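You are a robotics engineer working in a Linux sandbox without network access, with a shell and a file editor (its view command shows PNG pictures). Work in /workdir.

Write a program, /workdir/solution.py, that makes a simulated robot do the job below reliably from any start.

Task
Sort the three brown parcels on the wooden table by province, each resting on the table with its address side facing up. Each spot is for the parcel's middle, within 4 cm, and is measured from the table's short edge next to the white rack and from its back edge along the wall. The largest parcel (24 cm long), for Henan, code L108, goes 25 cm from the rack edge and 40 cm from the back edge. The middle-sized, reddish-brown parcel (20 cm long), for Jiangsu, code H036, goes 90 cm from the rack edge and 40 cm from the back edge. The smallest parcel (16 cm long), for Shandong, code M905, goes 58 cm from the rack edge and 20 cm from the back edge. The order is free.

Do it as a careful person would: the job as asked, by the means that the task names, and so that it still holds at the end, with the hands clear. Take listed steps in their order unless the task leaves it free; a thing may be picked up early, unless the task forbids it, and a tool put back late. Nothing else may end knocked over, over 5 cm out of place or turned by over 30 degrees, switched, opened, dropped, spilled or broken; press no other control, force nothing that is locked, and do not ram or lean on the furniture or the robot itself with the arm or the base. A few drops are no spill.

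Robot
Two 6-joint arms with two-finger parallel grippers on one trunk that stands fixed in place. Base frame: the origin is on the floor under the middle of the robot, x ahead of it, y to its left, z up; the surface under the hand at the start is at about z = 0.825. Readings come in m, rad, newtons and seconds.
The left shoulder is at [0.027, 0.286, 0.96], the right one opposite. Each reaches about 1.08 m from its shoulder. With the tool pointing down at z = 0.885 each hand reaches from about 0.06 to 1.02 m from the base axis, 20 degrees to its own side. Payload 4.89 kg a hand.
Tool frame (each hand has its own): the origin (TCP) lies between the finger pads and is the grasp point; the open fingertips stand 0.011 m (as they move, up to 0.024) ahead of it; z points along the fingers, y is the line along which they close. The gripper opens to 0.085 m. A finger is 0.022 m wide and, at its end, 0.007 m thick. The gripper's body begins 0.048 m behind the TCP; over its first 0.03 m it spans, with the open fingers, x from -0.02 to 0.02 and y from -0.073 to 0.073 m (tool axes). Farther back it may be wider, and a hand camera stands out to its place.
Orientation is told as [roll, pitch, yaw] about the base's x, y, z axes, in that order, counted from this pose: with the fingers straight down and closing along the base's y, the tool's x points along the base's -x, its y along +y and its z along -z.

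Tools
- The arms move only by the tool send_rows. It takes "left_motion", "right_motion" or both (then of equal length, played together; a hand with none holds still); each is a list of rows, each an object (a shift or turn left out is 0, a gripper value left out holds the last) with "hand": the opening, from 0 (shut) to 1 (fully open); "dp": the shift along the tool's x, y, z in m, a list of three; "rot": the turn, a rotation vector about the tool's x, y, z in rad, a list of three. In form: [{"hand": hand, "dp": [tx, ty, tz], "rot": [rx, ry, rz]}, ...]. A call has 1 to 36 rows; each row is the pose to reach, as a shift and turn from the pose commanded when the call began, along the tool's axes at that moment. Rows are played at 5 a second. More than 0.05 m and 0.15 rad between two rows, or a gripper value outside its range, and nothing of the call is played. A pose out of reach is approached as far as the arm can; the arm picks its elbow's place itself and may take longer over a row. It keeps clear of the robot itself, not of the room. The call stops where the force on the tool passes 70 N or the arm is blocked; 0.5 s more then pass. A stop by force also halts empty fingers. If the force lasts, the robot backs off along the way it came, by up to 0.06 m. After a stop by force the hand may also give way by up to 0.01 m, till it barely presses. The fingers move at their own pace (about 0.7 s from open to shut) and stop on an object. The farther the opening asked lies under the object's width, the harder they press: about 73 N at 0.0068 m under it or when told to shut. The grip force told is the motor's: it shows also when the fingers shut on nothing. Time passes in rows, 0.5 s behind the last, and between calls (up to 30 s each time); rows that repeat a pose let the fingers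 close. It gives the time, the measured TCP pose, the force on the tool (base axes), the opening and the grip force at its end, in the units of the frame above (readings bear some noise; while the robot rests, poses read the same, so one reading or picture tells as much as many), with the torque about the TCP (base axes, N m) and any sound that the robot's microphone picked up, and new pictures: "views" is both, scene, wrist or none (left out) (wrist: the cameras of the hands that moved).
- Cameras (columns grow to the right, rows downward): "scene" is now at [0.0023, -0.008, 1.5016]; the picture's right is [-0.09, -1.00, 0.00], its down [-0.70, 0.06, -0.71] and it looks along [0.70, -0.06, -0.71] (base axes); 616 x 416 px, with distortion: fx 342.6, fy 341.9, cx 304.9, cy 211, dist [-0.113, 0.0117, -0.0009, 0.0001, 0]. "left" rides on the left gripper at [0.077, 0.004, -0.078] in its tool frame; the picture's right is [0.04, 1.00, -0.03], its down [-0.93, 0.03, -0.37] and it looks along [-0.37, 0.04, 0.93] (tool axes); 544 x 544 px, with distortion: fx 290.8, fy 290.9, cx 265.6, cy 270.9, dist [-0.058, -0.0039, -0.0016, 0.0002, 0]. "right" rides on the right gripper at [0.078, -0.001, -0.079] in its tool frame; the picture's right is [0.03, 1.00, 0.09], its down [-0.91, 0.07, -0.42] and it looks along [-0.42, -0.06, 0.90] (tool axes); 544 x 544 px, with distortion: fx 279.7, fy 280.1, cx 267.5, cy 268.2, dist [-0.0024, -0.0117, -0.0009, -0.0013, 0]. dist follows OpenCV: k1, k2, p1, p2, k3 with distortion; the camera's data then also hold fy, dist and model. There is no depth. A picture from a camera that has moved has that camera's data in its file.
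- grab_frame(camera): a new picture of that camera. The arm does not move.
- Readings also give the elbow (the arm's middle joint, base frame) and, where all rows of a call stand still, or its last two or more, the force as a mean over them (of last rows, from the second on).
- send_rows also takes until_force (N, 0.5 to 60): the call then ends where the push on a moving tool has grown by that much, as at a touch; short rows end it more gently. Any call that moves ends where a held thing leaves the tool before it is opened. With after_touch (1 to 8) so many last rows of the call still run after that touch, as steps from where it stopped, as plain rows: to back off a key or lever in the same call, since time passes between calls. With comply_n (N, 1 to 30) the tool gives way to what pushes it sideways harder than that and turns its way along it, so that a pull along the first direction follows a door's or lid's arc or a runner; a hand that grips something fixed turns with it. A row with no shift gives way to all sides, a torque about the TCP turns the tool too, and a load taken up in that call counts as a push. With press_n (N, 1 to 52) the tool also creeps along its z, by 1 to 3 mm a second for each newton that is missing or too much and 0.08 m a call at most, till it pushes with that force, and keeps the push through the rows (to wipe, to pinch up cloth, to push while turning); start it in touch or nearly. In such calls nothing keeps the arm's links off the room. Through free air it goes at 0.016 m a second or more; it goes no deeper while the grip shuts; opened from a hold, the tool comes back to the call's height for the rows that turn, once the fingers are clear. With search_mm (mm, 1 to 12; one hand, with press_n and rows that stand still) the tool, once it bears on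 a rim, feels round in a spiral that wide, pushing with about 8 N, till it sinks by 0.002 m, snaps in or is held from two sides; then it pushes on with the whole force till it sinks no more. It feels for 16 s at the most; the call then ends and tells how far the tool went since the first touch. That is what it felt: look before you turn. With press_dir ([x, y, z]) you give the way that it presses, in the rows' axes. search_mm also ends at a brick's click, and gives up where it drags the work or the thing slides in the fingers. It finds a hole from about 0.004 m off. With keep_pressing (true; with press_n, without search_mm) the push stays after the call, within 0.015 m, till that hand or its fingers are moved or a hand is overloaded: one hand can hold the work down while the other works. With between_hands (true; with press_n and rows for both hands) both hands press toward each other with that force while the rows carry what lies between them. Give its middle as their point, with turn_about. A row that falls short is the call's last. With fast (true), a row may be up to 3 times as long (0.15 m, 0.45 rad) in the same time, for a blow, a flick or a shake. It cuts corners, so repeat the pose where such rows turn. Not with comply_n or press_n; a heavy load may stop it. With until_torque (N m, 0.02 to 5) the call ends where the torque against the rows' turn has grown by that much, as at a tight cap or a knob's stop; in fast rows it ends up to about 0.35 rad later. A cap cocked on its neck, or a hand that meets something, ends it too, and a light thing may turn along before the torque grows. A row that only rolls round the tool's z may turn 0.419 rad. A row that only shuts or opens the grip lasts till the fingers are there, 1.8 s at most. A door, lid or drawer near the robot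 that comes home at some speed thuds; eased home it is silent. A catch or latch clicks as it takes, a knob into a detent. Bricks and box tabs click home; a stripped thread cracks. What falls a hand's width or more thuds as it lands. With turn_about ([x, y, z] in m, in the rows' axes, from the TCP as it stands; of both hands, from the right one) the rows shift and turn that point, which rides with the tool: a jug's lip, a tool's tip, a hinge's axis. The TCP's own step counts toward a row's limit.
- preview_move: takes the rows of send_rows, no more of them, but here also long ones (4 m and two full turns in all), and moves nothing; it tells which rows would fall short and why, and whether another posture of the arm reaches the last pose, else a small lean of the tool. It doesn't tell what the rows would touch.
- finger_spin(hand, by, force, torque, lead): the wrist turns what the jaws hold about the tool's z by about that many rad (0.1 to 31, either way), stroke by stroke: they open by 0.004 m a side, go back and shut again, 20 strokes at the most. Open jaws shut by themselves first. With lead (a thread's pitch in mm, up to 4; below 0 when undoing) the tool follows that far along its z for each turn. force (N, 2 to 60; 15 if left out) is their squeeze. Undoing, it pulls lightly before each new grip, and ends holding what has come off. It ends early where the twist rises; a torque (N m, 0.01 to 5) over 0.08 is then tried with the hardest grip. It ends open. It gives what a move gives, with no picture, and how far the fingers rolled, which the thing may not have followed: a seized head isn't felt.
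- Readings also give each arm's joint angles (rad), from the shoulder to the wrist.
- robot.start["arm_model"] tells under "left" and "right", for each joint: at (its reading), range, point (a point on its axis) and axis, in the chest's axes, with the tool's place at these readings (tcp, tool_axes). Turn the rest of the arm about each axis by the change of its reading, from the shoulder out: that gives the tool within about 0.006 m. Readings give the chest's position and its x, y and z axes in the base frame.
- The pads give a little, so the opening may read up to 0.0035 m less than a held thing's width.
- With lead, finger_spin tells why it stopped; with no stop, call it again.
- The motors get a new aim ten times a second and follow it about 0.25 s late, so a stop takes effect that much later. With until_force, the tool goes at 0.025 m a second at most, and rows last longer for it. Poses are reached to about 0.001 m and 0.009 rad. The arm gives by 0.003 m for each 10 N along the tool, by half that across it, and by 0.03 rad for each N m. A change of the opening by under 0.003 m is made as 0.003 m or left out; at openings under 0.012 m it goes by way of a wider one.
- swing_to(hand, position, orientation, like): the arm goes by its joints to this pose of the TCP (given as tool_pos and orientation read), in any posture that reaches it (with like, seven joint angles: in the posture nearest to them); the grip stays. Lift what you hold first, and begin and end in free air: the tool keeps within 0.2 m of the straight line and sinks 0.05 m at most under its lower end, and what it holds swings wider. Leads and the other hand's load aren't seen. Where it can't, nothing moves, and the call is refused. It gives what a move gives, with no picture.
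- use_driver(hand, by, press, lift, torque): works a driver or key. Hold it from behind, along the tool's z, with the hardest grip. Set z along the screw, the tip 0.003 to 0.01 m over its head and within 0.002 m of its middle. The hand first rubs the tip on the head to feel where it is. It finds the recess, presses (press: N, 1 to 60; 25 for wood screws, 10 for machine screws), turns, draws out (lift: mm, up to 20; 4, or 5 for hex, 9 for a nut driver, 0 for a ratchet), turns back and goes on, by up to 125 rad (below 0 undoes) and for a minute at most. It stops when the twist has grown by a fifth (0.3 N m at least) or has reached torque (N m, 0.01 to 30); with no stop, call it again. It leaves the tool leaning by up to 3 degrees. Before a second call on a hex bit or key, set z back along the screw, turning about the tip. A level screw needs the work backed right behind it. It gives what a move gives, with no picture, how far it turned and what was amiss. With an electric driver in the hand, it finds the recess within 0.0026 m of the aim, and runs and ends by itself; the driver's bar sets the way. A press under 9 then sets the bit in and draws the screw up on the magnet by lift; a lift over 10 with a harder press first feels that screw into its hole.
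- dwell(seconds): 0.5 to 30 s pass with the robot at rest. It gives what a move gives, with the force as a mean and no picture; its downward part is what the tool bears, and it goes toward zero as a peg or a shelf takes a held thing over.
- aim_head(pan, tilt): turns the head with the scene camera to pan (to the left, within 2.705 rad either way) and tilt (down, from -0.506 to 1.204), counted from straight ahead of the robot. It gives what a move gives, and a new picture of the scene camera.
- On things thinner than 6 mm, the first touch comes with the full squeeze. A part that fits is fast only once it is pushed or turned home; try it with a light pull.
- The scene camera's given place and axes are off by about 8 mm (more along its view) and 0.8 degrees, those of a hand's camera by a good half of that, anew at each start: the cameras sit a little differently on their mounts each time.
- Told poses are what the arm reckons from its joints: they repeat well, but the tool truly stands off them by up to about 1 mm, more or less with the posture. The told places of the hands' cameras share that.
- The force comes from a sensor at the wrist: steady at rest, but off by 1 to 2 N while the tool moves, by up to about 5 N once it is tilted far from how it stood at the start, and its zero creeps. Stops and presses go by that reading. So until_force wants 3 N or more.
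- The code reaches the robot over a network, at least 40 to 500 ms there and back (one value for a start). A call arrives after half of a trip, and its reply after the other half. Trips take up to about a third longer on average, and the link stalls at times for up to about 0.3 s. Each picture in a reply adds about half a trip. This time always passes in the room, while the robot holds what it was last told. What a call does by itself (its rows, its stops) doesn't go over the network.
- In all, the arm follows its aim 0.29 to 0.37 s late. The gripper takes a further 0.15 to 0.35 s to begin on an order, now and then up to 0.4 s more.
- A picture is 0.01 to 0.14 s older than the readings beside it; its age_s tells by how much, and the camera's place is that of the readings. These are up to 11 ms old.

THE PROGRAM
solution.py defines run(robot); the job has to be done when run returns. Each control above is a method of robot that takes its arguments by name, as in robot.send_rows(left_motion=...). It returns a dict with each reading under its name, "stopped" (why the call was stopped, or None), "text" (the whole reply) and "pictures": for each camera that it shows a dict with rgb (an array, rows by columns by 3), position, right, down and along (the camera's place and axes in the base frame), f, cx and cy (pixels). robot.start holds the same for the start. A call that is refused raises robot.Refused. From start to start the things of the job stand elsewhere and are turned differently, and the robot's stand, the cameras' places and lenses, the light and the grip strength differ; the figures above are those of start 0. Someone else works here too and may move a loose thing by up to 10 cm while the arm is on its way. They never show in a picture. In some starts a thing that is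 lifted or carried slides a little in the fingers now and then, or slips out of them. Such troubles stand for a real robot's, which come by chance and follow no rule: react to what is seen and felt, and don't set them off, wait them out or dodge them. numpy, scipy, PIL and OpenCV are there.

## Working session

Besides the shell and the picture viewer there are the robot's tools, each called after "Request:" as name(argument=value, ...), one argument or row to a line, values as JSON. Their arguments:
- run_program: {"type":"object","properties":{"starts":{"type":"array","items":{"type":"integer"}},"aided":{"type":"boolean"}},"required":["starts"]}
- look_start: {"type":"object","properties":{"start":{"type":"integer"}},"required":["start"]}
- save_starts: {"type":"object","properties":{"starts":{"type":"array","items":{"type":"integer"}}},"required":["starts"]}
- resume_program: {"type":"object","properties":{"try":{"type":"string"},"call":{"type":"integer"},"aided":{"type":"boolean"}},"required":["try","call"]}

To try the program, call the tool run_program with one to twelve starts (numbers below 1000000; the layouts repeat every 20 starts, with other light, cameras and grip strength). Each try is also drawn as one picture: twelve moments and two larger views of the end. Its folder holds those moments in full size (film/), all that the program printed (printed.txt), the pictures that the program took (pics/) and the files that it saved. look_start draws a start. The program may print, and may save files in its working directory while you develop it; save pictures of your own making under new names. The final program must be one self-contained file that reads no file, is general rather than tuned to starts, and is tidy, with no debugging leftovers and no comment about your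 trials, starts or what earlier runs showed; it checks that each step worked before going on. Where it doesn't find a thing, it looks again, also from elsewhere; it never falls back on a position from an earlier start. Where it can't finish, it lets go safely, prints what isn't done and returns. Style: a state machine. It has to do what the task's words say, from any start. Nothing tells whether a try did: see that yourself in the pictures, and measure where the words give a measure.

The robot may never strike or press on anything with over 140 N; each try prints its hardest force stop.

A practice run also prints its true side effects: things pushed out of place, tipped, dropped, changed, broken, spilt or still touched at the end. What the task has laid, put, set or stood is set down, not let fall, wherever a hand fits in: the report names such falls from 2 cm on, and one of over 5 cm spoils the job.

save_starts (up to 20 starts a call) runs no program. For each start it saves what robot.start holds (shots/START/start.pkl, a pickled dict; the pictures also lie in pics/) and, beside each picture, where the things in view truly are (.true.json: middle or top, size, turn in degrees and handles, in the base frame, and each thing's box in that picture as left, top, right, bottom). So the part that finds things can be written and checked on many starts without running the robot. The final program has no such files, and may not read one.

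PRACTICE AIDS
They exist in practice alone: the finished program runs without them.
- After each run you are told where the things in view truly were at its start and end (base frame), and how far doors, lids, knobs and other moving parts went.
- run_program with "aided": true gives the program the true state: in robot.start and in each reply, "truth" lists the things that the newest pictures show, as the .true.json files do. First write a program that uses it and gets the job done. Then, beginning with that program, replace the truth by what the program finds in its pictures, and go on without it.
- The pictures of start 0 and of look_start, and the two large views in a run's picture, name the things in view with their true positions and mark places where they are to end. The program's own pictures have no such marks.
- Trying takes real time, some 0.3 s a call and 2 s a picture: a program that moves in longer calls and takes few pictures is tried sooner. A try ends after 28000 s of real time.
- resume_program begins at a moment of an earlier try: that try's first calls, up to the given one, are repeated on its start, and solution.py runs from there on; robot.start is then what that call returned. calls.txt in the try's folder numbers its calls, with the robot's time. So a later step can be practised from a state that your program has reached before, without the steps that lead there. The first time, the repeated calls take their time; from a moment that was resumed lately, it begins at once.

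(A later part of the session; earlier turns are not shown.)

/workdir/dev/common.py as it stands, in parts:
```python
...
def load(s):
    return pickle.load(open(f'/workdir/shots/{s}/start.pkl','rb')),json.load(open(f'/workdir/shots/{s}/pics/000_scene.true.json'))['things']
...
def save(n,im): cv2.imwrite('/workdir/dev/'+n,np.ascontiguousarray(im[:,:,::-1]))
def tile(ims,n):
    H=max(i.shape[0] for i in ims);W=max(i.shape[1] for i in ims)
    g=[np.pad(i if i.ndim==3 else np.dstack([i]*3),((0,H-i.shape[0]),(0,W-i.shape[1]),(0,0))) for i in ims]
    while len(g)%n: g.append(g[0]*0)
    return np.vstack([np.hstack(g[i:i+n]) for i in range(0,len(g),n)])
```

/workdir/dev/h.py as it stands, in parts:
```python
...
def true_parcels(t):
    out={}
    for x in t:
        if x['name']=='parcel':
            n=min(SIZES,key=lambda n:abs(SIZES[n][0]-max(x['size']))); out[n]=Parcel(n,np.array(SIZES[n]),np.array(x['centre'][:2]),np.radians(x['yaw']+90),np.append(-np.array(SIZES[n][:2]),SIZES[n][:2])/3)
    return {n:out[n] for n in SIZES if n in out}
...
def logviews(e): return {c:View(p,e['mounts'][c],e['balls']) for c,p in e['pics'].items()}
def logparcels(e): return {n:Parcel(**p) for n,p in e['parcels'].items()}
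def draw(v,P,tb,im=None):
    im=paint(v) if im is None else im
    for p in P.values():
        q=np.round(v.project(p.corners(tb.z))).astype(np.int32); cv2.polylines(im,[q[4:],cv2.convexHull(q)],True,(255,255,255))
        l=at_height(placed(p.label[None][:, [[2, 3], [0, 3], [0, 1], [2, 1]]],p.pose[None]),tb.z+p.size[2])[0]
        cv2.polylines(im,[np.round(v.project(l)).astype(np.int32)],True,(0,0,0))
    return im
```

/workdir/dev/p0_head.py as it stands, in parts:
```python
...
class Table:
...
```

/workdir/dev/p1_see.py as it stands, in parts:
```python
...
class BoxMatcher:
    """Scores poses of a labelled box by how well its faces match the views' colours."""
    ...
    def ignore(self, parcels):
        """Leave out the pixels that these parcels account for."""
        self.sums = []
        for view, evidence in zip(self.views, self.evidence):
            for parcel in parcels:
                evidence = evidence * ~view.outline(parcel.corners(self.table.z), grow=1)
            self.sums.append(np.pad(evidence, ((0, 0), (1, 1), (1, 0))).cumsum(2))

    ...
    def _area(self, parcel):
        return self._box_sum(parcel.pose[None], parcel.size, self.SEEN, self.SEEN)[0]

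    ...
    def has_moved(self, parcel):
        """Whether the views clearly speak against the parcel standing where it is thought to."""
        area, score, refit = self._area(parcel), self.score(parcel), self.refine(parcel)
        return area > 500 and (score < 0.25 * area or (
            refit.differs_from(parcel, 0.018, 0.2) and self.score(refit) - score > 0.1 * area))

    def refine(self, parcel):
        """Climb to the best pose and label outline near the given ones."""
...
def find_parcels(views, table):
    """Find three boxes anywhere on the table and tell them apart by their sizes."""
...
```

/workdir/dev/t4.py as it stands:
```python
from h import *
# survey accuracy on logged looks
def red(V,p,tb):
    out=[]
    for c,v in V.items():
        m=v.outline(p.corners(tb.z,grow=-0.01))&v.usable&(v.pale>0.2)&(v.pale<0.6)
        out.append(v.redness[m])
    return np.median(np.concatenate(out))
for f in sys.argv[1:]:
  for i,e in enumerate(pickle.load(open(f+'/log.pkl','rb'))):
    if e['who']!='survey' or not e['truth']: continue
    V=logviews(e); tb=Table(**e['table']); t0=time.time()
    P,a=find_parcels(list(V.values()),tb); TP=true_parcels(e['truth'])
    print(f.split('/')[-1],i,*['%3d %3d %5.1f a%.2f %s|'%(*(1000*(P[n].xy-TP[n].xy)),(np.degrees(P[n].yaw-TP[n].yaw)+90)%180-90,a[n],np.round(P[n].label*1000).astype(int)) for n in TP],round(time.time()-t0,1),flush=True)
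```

Request:
run_program(
  starts=[0,13,6,17],
  aided=true,
)

```text
start 0: the program ran to its end; ended at 987 s after 393 calls; force stops 0; side effects: none; picture: runs/011_start0/film.png
truly, at the start (base frame, m): parcel middle [0.787, -0.534, 0.809], turned 161.0 degrees; wooden table top [0.655, -0.05, 0.753], turned -95.0 degrees; parcel middle [0.748, 0.152, 0.813], turned 145.0 degrees; parcel middle [0.641, -0.173, 0.79], turned 98.0 degrees
truly, at the end (base frame, m): parcel middle [0.557, -0.388, 0.809], turned 142.0 degrees; wooden table top [0.655, -0.05, 0.753], turned -95.0 degrees; parcel middle [0.634, 0.246, 0.813], turned 143.0 degrees; parcel middle [0.799, -0.074, 0.79], turned 101.0 degrees
truly, parts that move: wide carton left flap turns from 0 (shut) to 170 (open) degrees: 97 at the start, 97 to 97 on the way, 97 at the end
 row 12 (right hand): the force on the tool changed by as much as was asked; the commanded pose now lies on the row's line, as far along as the tool got)
  t255 est H(-7,0,-4) J(-7,1,1) S(-11,-1,2) -> H r len21 tilt15 gap20 PUSH: the right hand fell 11.5 cm short (stopped in row 6 (right hand): the force on the tool changed by as much as was asked; the commanded pose now lies on the row's line, as far along as the tool got)
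  t325 est H(-8,-1,-1) J(-5,0,0) S(-14,0,2) -> H r len4 tilt26 gap10 PUSH: the right hand fell 2.8 cm short (stopped in row 6 (right hand): the force on the tool changed by as much as was asked; the commanded pose now lies on the row's line, as far along as the tool got)
  t371 est H(-4,0,-4) J(-9,1,0) S(-11,-1,2) -> H r len4 tilt0 gap20 end H(-1,0,0) F4
  t419 est H(-7,0,-3) J(-8,1,0) S(-12,-2,3) -> H r len18 tilt23 gap20 APPROACH: Henan L108 is not where it was expected
  t450 est H(-7,-1,-2) J(-7,0,0) S(-12,0,1) -> J l len16 tilt0 gap20 PUSH: Jiangsu H036 is not where it was expected
  t495 est H(-8,0,-3) J(-5,1,-1) S(-13,0,1) -> H r len18 tilt23 gap20 PUSH: Henan L108 is not where it was expected
  t550 est H(-4,2,-4) J(-8,1,0) S(-10,-1,2) -> H r len6 tilt0 gap20 end H(5,7,0) F5
  t608 est H(-4,1,-3) J(-8,0,0) S(-10,-2,2) -> H r len1 tilt0 gap20 end H(-5,2,-2) F4
  t663 est H(-4,1,-5) J(-8,1,0) S(-11,-2,2) -> J l len15 tilt0 gap20 PUSH: the left hand fell 4.4 cm short (stopped in row 6 (left hand): the force on the tool changed by as much as was asked; the commanded pose now lies on the row's line, as far along as the tool got)
  t710 est H(-6,-1,-6) J(-10,1,0) S(-11,0,1) -> J l len6 tilt0 gap20 end J(-13,9,0) F3
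  t760 est H(-6,-1,-7) J(-9,2,0) S(-11,0,1) -> J l len5 tilt0 gap20 end J(-7,5,0) F3
  t798 est H(-6,-1,-6) J(-10,0,0) S(-11,0,1) -> S r len6 tilt23 gap10 APPROACH: Henan L108 is not where it was expected
  t843 est H(-8,-1,-4) J(-6,2,0) S(-13,0,1) -> S r len6 tilt15 gap10 APPROACH: Henan L108 is not where it was expected
  t871 est H(-5,1,-4) J(-7,1,0) S(-11,-2,2) -> S r len6 tilt23 gap10 APPROACH: Henan L108 is not where it was expected
  t899 est H(-5,0,-4) J(-11,0,0) S(-12,0,1) -> S r len6 tilt15 gap10 APPROACH: Henan L108 is not where it was expected
  t944 est H(-8,-1,-5) J(-7,1,0) S(-14,0,1) -> S r len6 tilt23 gap10 end S(-4,-2,1) F1
  t986 est H(-7,-1,-5) J(-7,1,0) S(-14,-1,0) 
Henan L108: address up, 1.3 cm from its spot
Jiangsu H036: address up, 1.1 cm from its spot
Shandong M905: address up, 0.9 cm from its spot

start 13: the program ran to its end; ended at 739 s after 317 calls; force stops 0; side effects: none; picture: runs/011_start13/film.png
truly, at the start (base frame, m): parcel middle [0.85, -0.384, 0.819], turned 100.0 degrees; wooden table top [0.682, 0.001, 0.762], turned -94.0 degrees; parcel middle [0.963, 0.205, 0.823], turned -5.0 degrees; parcel middle [0.741, -0.052, 0.8], turned -48.0 degrees
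truly, at the end (base frame, m): parcel middle [0.607, -0.345, 0.819], turned 87.0 degrees; wooden table top [0.682, 0.001, 0.762], turned -94.0 degrees; parcel middle [0.949, 0.152, 0.823], turned -5.0 degrees; parcel middle [0.741, -0.052, 0.8], turned -48.0 degrees
S(-2,4,2) -> H r len9 tilt12 gap20 end H(-15,-1,0) F3
  t79 est H(-4,-3,-5) J(0,3,-1) S(-2,4,2) -> H r len22 tilt24 gap20 end H(0,-28,0) F4
  t137 est H(-4,1,-2) J(0,3,0) S(-2,4,2) -> H r len3 tilt0 gap20 end H(1,0,0) F1
  t193 est H(2,0,-5) J(1,3,0) S(-2,4,2) -> J l len6 tilt20 gap20 end J(-9,1,-1) F1
  t245 est H(3,-1,-6) J(5,2,0) S(-2,4,2) -> J l len15 tilt20 gap10 APPROACH: Jiangsu H036 is not where it was expected
  t274 est H(-1,-4,-4) J(1,2,0) S(-4,2,3) -> J l len15 tilt20 gap20 PUSH: Jiangsu H036 is not where it was expected
  t308 est H(-4,2,-1) J(3,1,1) S(-3,2,2) -> J l len15 tilt20 gap20 APPROACH: Jiangsu H036 is not where it was expected
  t332 est H(2,0,-5) J(1,2,-1) S(-2,4,2) -> J l len15 tilt20 gap20 APPROACH: Jiangsu H036 is not where it was expected
  t363 est H(0,-4,-4) J(0,2,0) S(-3,2,1) -> J l len15 tilt20 gap20 APPROACH: Jiangsu H036 is not where it was expected
  t390 est H(-5,3,0) J(2,1,0) S(-3,2,2) -> J l len15 tilt20 gap20 APPROACH: Jiangsu H036 is not where it was expected
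  t414 est H(-4,2,-1) J(0,3,0) S(-2,4,2) -> J l len15 tilt20 gap20 PUSH: Jiangsu H036 is not where it was expected
  t448 est H(-1,-4,-4) J(1,3,0) S(-4,2,3) -> J l len15 tilt20 gap20 APPROACH: Jiangsu H036 is not where it was expected
  t475 est H(-4,2,-1) J(0,2,-2) S(-3,2,2) -> J l len15 tilt20 gap20 APPROACH: Jiangsu H036 is not where it was expected
  t498 est H(3,-1,-6) J(5,1,0) S(-2,4,2) -> J l len15 tilt20 gap10 PUSH: Jiangsu H036 is not where it was expected
  t539 est H(-1,-4,-3) J(0,2,0) S(-2,2,3) -> J l len15 tilt20 gap20 APPROACH: Jiangsu H036 is not where it was expected
  t564 est H(-4,3,-1) J(4,2,0) S(-4,2,2) -> J l len15 tilt20 gap20 APPROACH: Jiangsu H036 is not where it was expected
  t587 est H(2,-1,-6) J(0,2,0) S(-2,4,2) -> J l len15 tilt20 gap20 APPROACH: Jiangsu H036 is not where it was expected
  t620 est H(0,-4,-4) J(2,3,0) S(-4,3,2) -> J l len15 tilt20 gap20 APPROACH: Jiangsu H036 is not where it was expected
  t646 est H(-3,2,-1) J(0,2,-1) S(-4,2,2) -> J l len12 tilt20 gap20 APPROACH: Jiangsu H036 is not where it was expected
  t670 est H(2,-1,-7) J(1,3,0) S(-2,4,2) -> J l len15 tilt20 gap20 APPROACH: Jiangsu H036 is not where it was expected
  t703 est H(-1,-4,-4) J(3,3,1) S(-3,2,3) -> J l len15 tilt20 gap20 PUSH: Jiangsu H036 is not where it was expected
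  t738 est H(-5,3,-1) J(0,2,-1) S(-2,3,2) 
Henan L108: address up, 0.6 cm from its spot
NOT DONE: Jiangsu H036 is 33.6 cm from its spot
NOT DONE: Shandong M905 is 9.1 cm from its spot

start 6: the program ran to its end; ended at 546 s after 235 calls; force stops 0; side effects: none; picture: runs/011_start6/film.png
truly, at the start (base frame, m): parcel middle [0.85, -0.343, 0.817], turned 45.0 degrees; wooden table top [0.646, 0.007, 0.76], turned -90.0 degrees; parcel middle [0.859, 0.316, 0.821], turned -29.0 degrees; parcel middle [0.616, 0.071, 0.798], turned 103.0 degrees; roll of bin bags middle [0.562, 0.55, 0.855], turned -72.0 degrees; pen pot middle [0.423, 0.523, 0.809], turned -63.0 degrees; kitchen roll middle [0.739, 0.505, 0.875], turned 88.0 degrees
truly, at the end (base frame, m): parcel middle [0.606, -0.34, 0.817], turned 32.0 degrees; wooden table top [0.646, 0.007, 0.76], turned -90.0 degrees; parcel middle [0.606, 0.307, 0.821], turned -31.0 degrees; parcel middle [0.797, -0.012, 0.798], turned 108.0 degrees
  t32 est H(-564,989,45) J(-24,-656,69) S(0,-4,0) -> S r len12 tilt0 gap20 PUSH: Jiangsu H036 is not where it was expected
  t80 est H(-2,-2,-3) J(0,-4,1) S(0,-5,0) -> H r len18 tilt15 gap20 PUSH: the right hand fell 5.9 cm short (stopped in row 16 (right hand): the force on the tool changed by as much as was asked; the commanded pose now lies on the row's line, as far along as the tool got)
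  t134 est H(-2,-3,-2) J(-2,-7,2) S(3,-4,2) -> S r len13 tilt0 gap20 end S(0,0,0) F0
  t184 est H(-2,-2,-2) J(2,-4,-1) S(1,-3,1) -> J l len13 tilt0 gap10 end J(2,-1,0) F2
  t238 est H(-2,-2,-2) J(2,-3,-1) S(0,-3,1) -> J l len21 tilt0 gap20 end J(-3,-5,0) F1
  t292 est H(-2,-2,-2) J(6,-4,0) S(1,-3,1) -> S r len15 tilt0 gap20 end S(1,-5,0) F1
  t338 est H(-2,-2,-2) J(2,-1,0) S(-1,-6,2) -> H r len16 tilt15 gap20 PUSH: the right hand fell 10.8 cm short (stopped in row 12 (right hand): the force on the tool changed by as much as was asked; the commanded pose now lies on the row's line, as far along as the tool got)
  t393 est H(3,-6,-1) J(2,-6,0) S(-1,-6,1) -> H r len4 tilt0 gap20 end H(3,-4,0) F4
SURVEY: no clear sight of Henan L108
  t451 est H(-1,-3,-1) J(2,-8,0) S(-2,-5,0) -> H r len10 tilt12 gap20 end H(-6,-3,0) F4
  t487 est H(-1,-4,-3) J(4,-6,0) S(0,-5,1) -> H r len18 tilt0 gap20 PUSH: the right hand fell 1.7 cm short (stopped in row 9 (right hand): the force on the tool changed by as much as was asked; the commanded pose now lies on the row's line, as far along as the tool got)
  t545 est H(0,-2,-1) J(2,-2,0) S(-1,-6,2) 
Henan L108: address up, 1.1 cm from its spot
Jiangsu H036: address up, 0.9 cm from its spot
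Shandong M905: address up, 0.4 cm from its spot

start 17: the program ran to its end; ended at 486 s after 193 calls; force stops 0; side effects: none; picture: runs/011_start17/film.png
truly, at the start (base frame, m): parcel middle [0.853, -0.403, 0.809], turned 69.0 degrees; wooden table top [0.668, 0.041, 0.753], turned -86.0 degrees; parcel middle [0.798, 0.191, 0.813], turned 16.0 degrees; parcel middle [0.601, -0.087, 0.79], turned 70.0 degrees; pen pot middle [0.764, 0.486, 0.802], turned 81.0 degrees
truly, at the end (base frame, m): parcel middle [0.645, -0.319, 0.809], turned 61.0 degrees; wooden table top [0.668, 0.041, 0.753], turned -86.0 degrees; parcel middle [0.608, 0.334, 0.813], turned 14.0 degrees; parcel middle [0.814, 0.028, 0.79], turned 73.0 degrees
  t44 est H(-2,-8,-3) J(1,-3,-1) S(-3,-2,2) -> J l len14 tilt0 gap20 end J(1,-4,0) F1
  t103 est H(-3,-8,-3) J(1,-4,0) S(-4,-3,1) -> J l len19 tilt0 gap20 end J(0,0,0) F1
  t165 est H(-3,-8,-3) J(1,-3,0) S(-3,-2,1) -> S r len16 tilt0 gap20 PUSH: Jiangsu H036 is not where it was expected
  t201 est H(-1,-8,-4) J(2,-3,0) S(-2,-3,2) -> S r len16 tilt0 gap20 end S(0,-1,0) F0
  t253 est H(-2,-7,-3) J(2,-4,0) S(-2,-3,0) -> S r len17 tilt0 gap20 end S(7,-3,0) F1
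  t306 est H(-3,-8,-3) J(1,-2,0) S(-2,-5,1) -> H r len22 tilt26 gap20 PUSH: the right hand fell 13.3 cm short (stopped in row 6 (right hand): the force on the tool changed by as much as was asked; the commanded pose now lies on the row's line, as far along as the tool got)
  t365 est H(-5,-9,-6) J(0,-3,0) S(-1,-3,0) -> H r len3 tilt0 gap20 end H(-5,5,-1) F1
  t416 est H(0,-6,-2) J(2,-3,0) S(-1,-3,1) -> H r len20 tilt23 gap10 end H(4,3,-1) F0
  t484 est H(-2,-3,-1) J(0,-3,0) S(-1,-3,0) 
Henan L108: address up, 0.6 cm from its spot
Jiangsu H036: address up, 0.4 cm from its spot
Shandong M905: address up, 1.2 cm from its spot
```

```bash
cd /workdir && head -8 runs/011_start0/printed.txt | cut -c1-170; head -3 runs/011_start6/printed.txt | cut -c1-170; cd dev; cat > t6.py <<'E'
from h import *
# check_scene statistics
ims=[]
for f in sys.argv[1:]:
  for i,e in enumerate(pickle.load(open(f+'/log.pkl','rb'))):
    if e['who']!='check_scene': continue
    V=logviews(e); tb=Table(**e['table']); P=logparcels(e); TP=true_parcels(e['truth']); m=BoxMatcher(list(V.values()),tb)
    for n,p in P.items():
        m.ignore([o for o in P.values() if o is not p])
        area,score,refit=m._area(p),m.score(p),m.refine(p)
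        if m.has_moved(p):
            print(f[-8:],i,n[0],e['stroke']['name'][0],'true err',n in TP and (np.round(1000*(p.xy-TP[n].xy)),round((np.degrees(p.yaw-TP[n].yaw)+90)%180-90)),'area %d s %.2f re %.2f'%(area,score/area,m.score(refit)/area),np.round(1000*(refit.xy-p.xy)),round(np.degrees(refit.yaw-p.yaw)),flush=True)
E
python3 t6.py ../runs/011_start0 ../runs/011_start6 ../runs/011_start17 > a.txt & python3 t6.py ../runs/011_start13 > b.txt; wait; cat a.txt b.txt
```

```text
  t63 est H(-9,-1,-3) J(-8,0,1) S(-10,-1,2) -> S r len5 tilt0 gap20 PUSH: Henan L108 is not where it was expected
  t105 est H(-8,-4,0) J(-5,1,0) S(-10,0,2) -> S r len5 tilt0 gap20 PUSH: Henan L108 is not where it was expected
  t148 est H(-8,-2,-4) J(-9,0,0) S(-5,-2,2) -> S r len17 tilt0 gap20 end S(0,-3,0) F1
  t205 est H(-8,-2,-4) J(-9,0,0) S(-10,-2,2) -> H r len26 tilt26 gap20 PUSH: the right hand fell 10.1 cm short (stopped in row 12 (right hand): the force on the tool chan
  t255 est H(-7,0,-4) J(-7,1,1) S(-11,-1,2) -> H r len21 tilt15 gap20 PUSH: the right hand fell 11.5 cm short (stopped in row 6 (right hand): the force on the tool change
  t325 est H(-8,-1,-1) J(-5,0,0) S(-14,0,2) -> H r len4 tilt26 gap10 PUSH: the right hand fell 2.8 cm short (stopped in row 6 (right hand): the force on the tool changed 
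  t371 est H(-4,0,-4) J(-9,1,0) S(-11,-1,2) -> H r len4 tilt0 gap20 end H(-1,0,0) F4
  t419 est H(-7,0,-3) J(-8,1,0) S(-12,-2,3) -> H r len18 tilt23 gap20 APPROACH: Henan L108 is not where it was expected
  t32 est H(-564,989,45) J(-24,-656,69) S(0,-4,0) -> S r len12 tilt0 gap20 PUSH: Jiangsu H036 is not where it was expected
  t80 est H(-2,-2,-3) J(0,-4,1) S(0,-5,0) -> H r len18 tilt15 gap20 PUSH: the right hand fell 5.9 cm short (stopped in row 16 (right hand): the force on the tool changed 
  t134 est H(-2,-3,-2) J(-2,-7,2) S(3,-4,2) -> S r len13 tilt0 gap20 end S(0,0,0) F0
1_start0 4 H S true err (array([-9., -2.]), -4) area 1490 s 0.05 re 0.51 [ -7. -24.] 0
1_start0 7 H S true err (array([-8., -4.]), -1) area 1278 s 0.15 re 0.55 [-16. -36.] 0
1_start0 30 H H true err (array([-8., -1.]), -3) area 4265 s 18.39 re 28.46 [-16. -16.] 1
1_start0 34 J J true err (array([-3., -4.]), 0) area 251979 s 0.58 re 1.24 [-3. 20.] 0
1_start0 39 H H true err (array([6., 9.]), -2) area 9281 s 0.38 re 0.59 [-15. -16.] 0
1_start0 62 H S true err (array([-7., -1.]), -7) area 10564 s 0.03 re 0.22 [-39. -36.] -5
1_start0 64 H S true err (array([-8., -1.]), -4) area 23155 s 0.06 re 0.20 [-26. -29.] 0
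1_start0 66 H S true err (array([-6.,  2.]), -4) area 9698 s 0.06 re 0.24 [-17. -16.] 18
1_start0 68 H S true err (array([-6., -1.]), -4) area 16742 s -0.19 re 0.13 [-58. -72.] -9
1_start6 4 J S true err (array([ -25., -656.]), 70) area 1818 s 0.88 re 1.10 [18.  6.] 0
_start17 13 J S true err (array([ 2., -3.]), -1) area 25413 s 0.10 re 1.02 [-6. -7.] -1
_start13 20 J J true err (array([5., 2.]), 1) area 4023 s 0.29 re 15.85 [21. 11.] -1
_start13 23 J J true err (array([1., 3.]), 0) area 1035 s 0.23 re 0.34 [17. 11.] 0
_start13 25 J J true err (array([3., 1.]), 1) area 4304 s 0.24 re 0.30 [ 9. 14.] -5
_start13 27 J J true err (array([1., 3.]), -1) area 3747 s 0.26 re 14.42 [12. 22.] 2
_start13 29 J J true err (array([-0.,  2.]), 0) area 3211 s 0.23 re 16.72 [-8.  7.] 1
_start13 31 J J true err (array([3., 2.]), 1) area 4256 s 0.26 re 13.00 [13. 16.] 0
_start13 34 J J true err (array([-0.,  4.]), -1) area 1211 s 0.14 re 0.27 [ 8. 12.] 0
_start13 36 J J true err (array([2., 3.]), 0) area 3247 s 0.30 re 17.03 [ 10. -15.] 5
_start13 38 J J true err (array([-1.,  3.]), -3) area 4054 s 0.16 re 12.86 [-22.   7.] 5
_start13 42 J J true err (array([ 6., -1.]), 2) area 1249 s 0.23 re 0.31 [ 3. 21.] -1
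_start13 44 J J true err (array([0., 3.]), 1) area 3202 s 0.23 re 16.42 [12. -0.] 5
_start13 46 J J true err (array([5., 2.]), 1) area 4206 s 0.24 re 0.33 [18. 22.] -4
_start13 48 J J true err (array([0., 3.]), 0) area 3820 s 0.23 re 14.50 [15.  4.] 1
_start13 50 J J true err (array([2., 3.]), 0) area 3217 s 0.23 re 17.24 [  6. -10.] 5
_start13 52 J J true err (array([-1.,  3.]), -2) area 4003 s 0.17 re 13.20 [26. 41.] 5
_start13 54 J J true err (array([2., 3.]), 0) area 3810 s 0.22 re 14.79 [  8. -11.] 5
_start13 57 J J true err (array([3., 4.]), 2) area 1066 s 0.24 re 0.30 [ 9. 12.] 0
```

View /workdir/runs/011_start6/film.png

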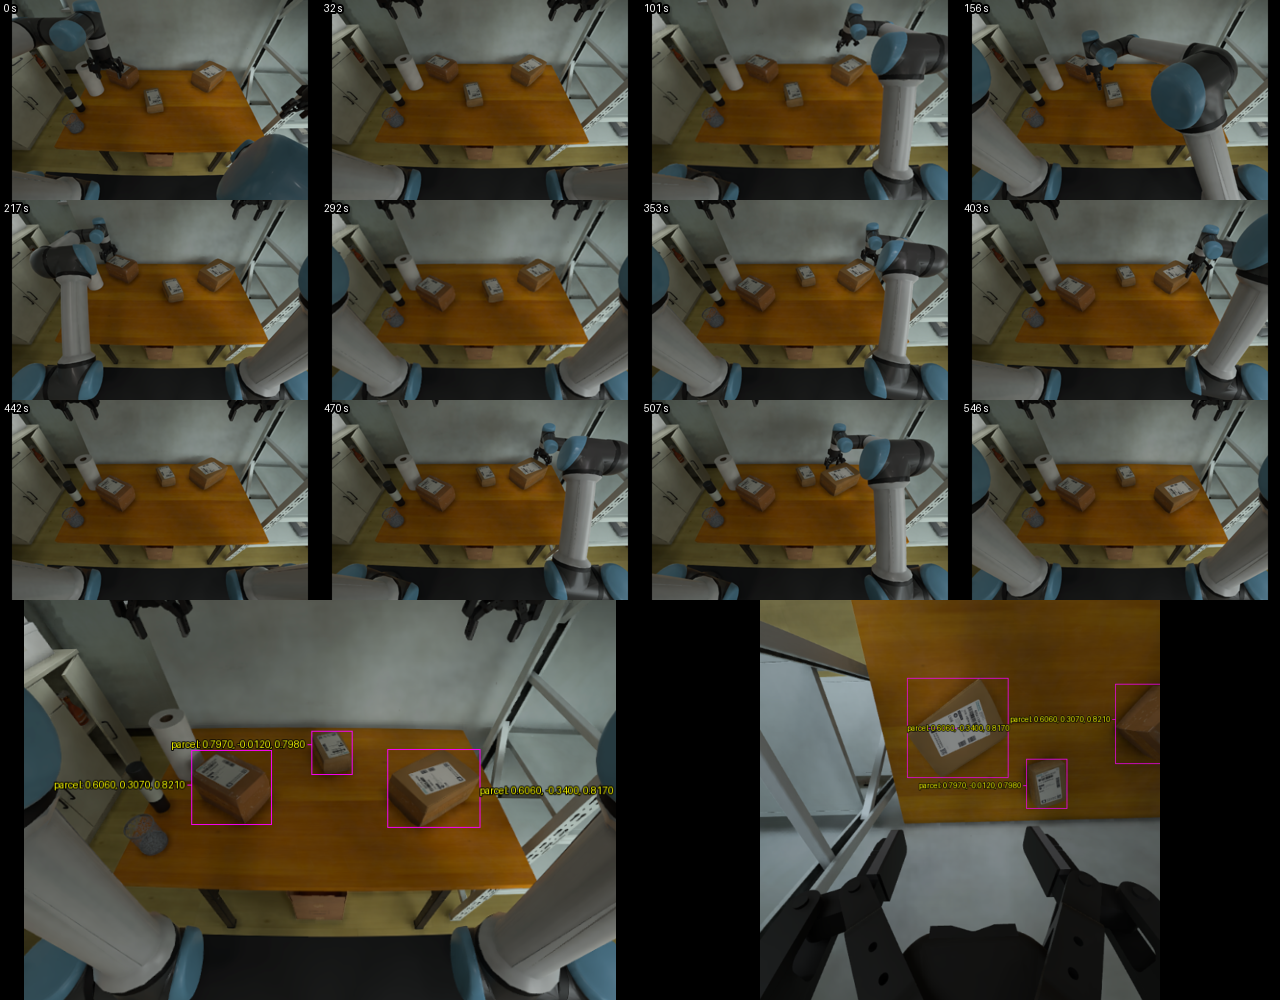

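```bash
cd /workdir/dev; cat > t2.py <<'E'
from h import *
ims=[]
for a in sys.argv[1:]:
    f,i=a.split(':'); e=pickle.load(open(f'../runs/{f}/log.pkl','rb'))[int(i)]
    V=logviews(e); tb=Table(**e['table'])
    if e['who']=='check_scene': P=logparcels(e)
    else: P,a=find_parcels(list(V.values()),tb); print(a)
    ims+=[draw(V[c],P,tb)[:476,:604] for c in V]+[e['pics'][c]['rgb'][:476,:604] for c in V]
save('v.png',cv2.resize(tile(ims,3),None,fx=.8,fy=.8,interpolation=cv2.INTER_AREA))
E
python3 t4.py ../runs/011_start6; python3 t2.py 011_start6:2
```

```text
011_start6 2 -564 989  45.0 a6.87 [-71 -80  83  80]| -24 -656  69.8 a0.88 [-75 -38  80  48]|   0  -4   0.3 a0.74 [-62 -33  68  45]| 3.7
011_start6 5  -2  -2  -3.2 a0.81 [-65 -39  83  55]|   0  -4   1.1 a0.68 [-56 -42 102  46]|   0  -5   0.6 a0.70 [-69 -44  62  34]| 3.2
011_start6 9  -2  -3  -2.8 a0.87 [-64 -36  86  52]|  -2  -7   2.4 a0.75 [-54 -43  92  46]|   3  -4   2.8 a0.76 [-57 -34  73  43]| 3.1
011_start6 13  -2  -2  -2.5 a0.87 [-64 -37  86  52]|   2  -4  -1.0 a0.75 [-59 -41  89  48]|   1  -3   1.1 a0.77 [-71 -44  58  34]| 3.0
011_start6 17  -2  -2  -2.5 a0.87 [-64 -37  86  53]|   2  -3  -1.1 a0.79 [-58 -41  89  49]|   0  -3   1.1 a0.75 [-71 -44  59  35]| 3.1
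011_start6 22  -2  -2  -2.5 a0.88 [-64 -37  86  53]|   6  -4  -0.4 a0.72 [-62 -42  87  48]|   1  -3   1.3 a0.76 [-58 -34  72  44]| 3.0
011_start6 27  -2  -2  -2.6 a0.87 [-63 -37  86  52]|   2  -1  -0.4 a0.72 [-61 -47  87  43]|  -1  -6   2.3 a0.76 [-70 -43  60  35]| 3.0
011_start6 31   3  -6  -1.9 a0.87 [-64 -37  91  55]|   2  -6   0.1 a0.76 [-56 -41  90  46]|  -1  -6   1.6 a0.74 [-61 -36  70  43]| 3.1
011_start6 35 -523 1025  54.4 a-11.82 [-77 -80  82  53]| 199 -640  61.0 a0.93 [-65 -40  88  54]| -202 309  39.4 a0.77 [  0 -50  80  28]| 3.7
011_start6 36  -1  -3  -1.8 a0.84 [-71 -38  85  55]|   2  -8  -0.9 a0.73 [-54 -39  92  50]|  -2  -5   0.2 a0.70 [-69 -45  62  33]| 3.2
011_start6 40  -1  -4  -3.1 a0.81 [-68 -38  85  54]|   4  -6  -0.0 a0.73 [-57 -39  90  50]|   0  -5   1.0 a0.70 [-71 -44  60  34]| 3.2
011_start6 45   0  -2  -1.9 a0.82 [-66 -37  86  52]|   2  -2  -0.6 a0.72 [-62 -46  87  44]|  -1  -6   2.3 a0.76 [-70 -43  60  36]| 3.2
{'Henan L108': np.float64(6.870713841584989), 'Jiangsu H036': np.float64(0.8822045733238667), 'Shandong M905': np.float64(0.7365326651745335)}
```

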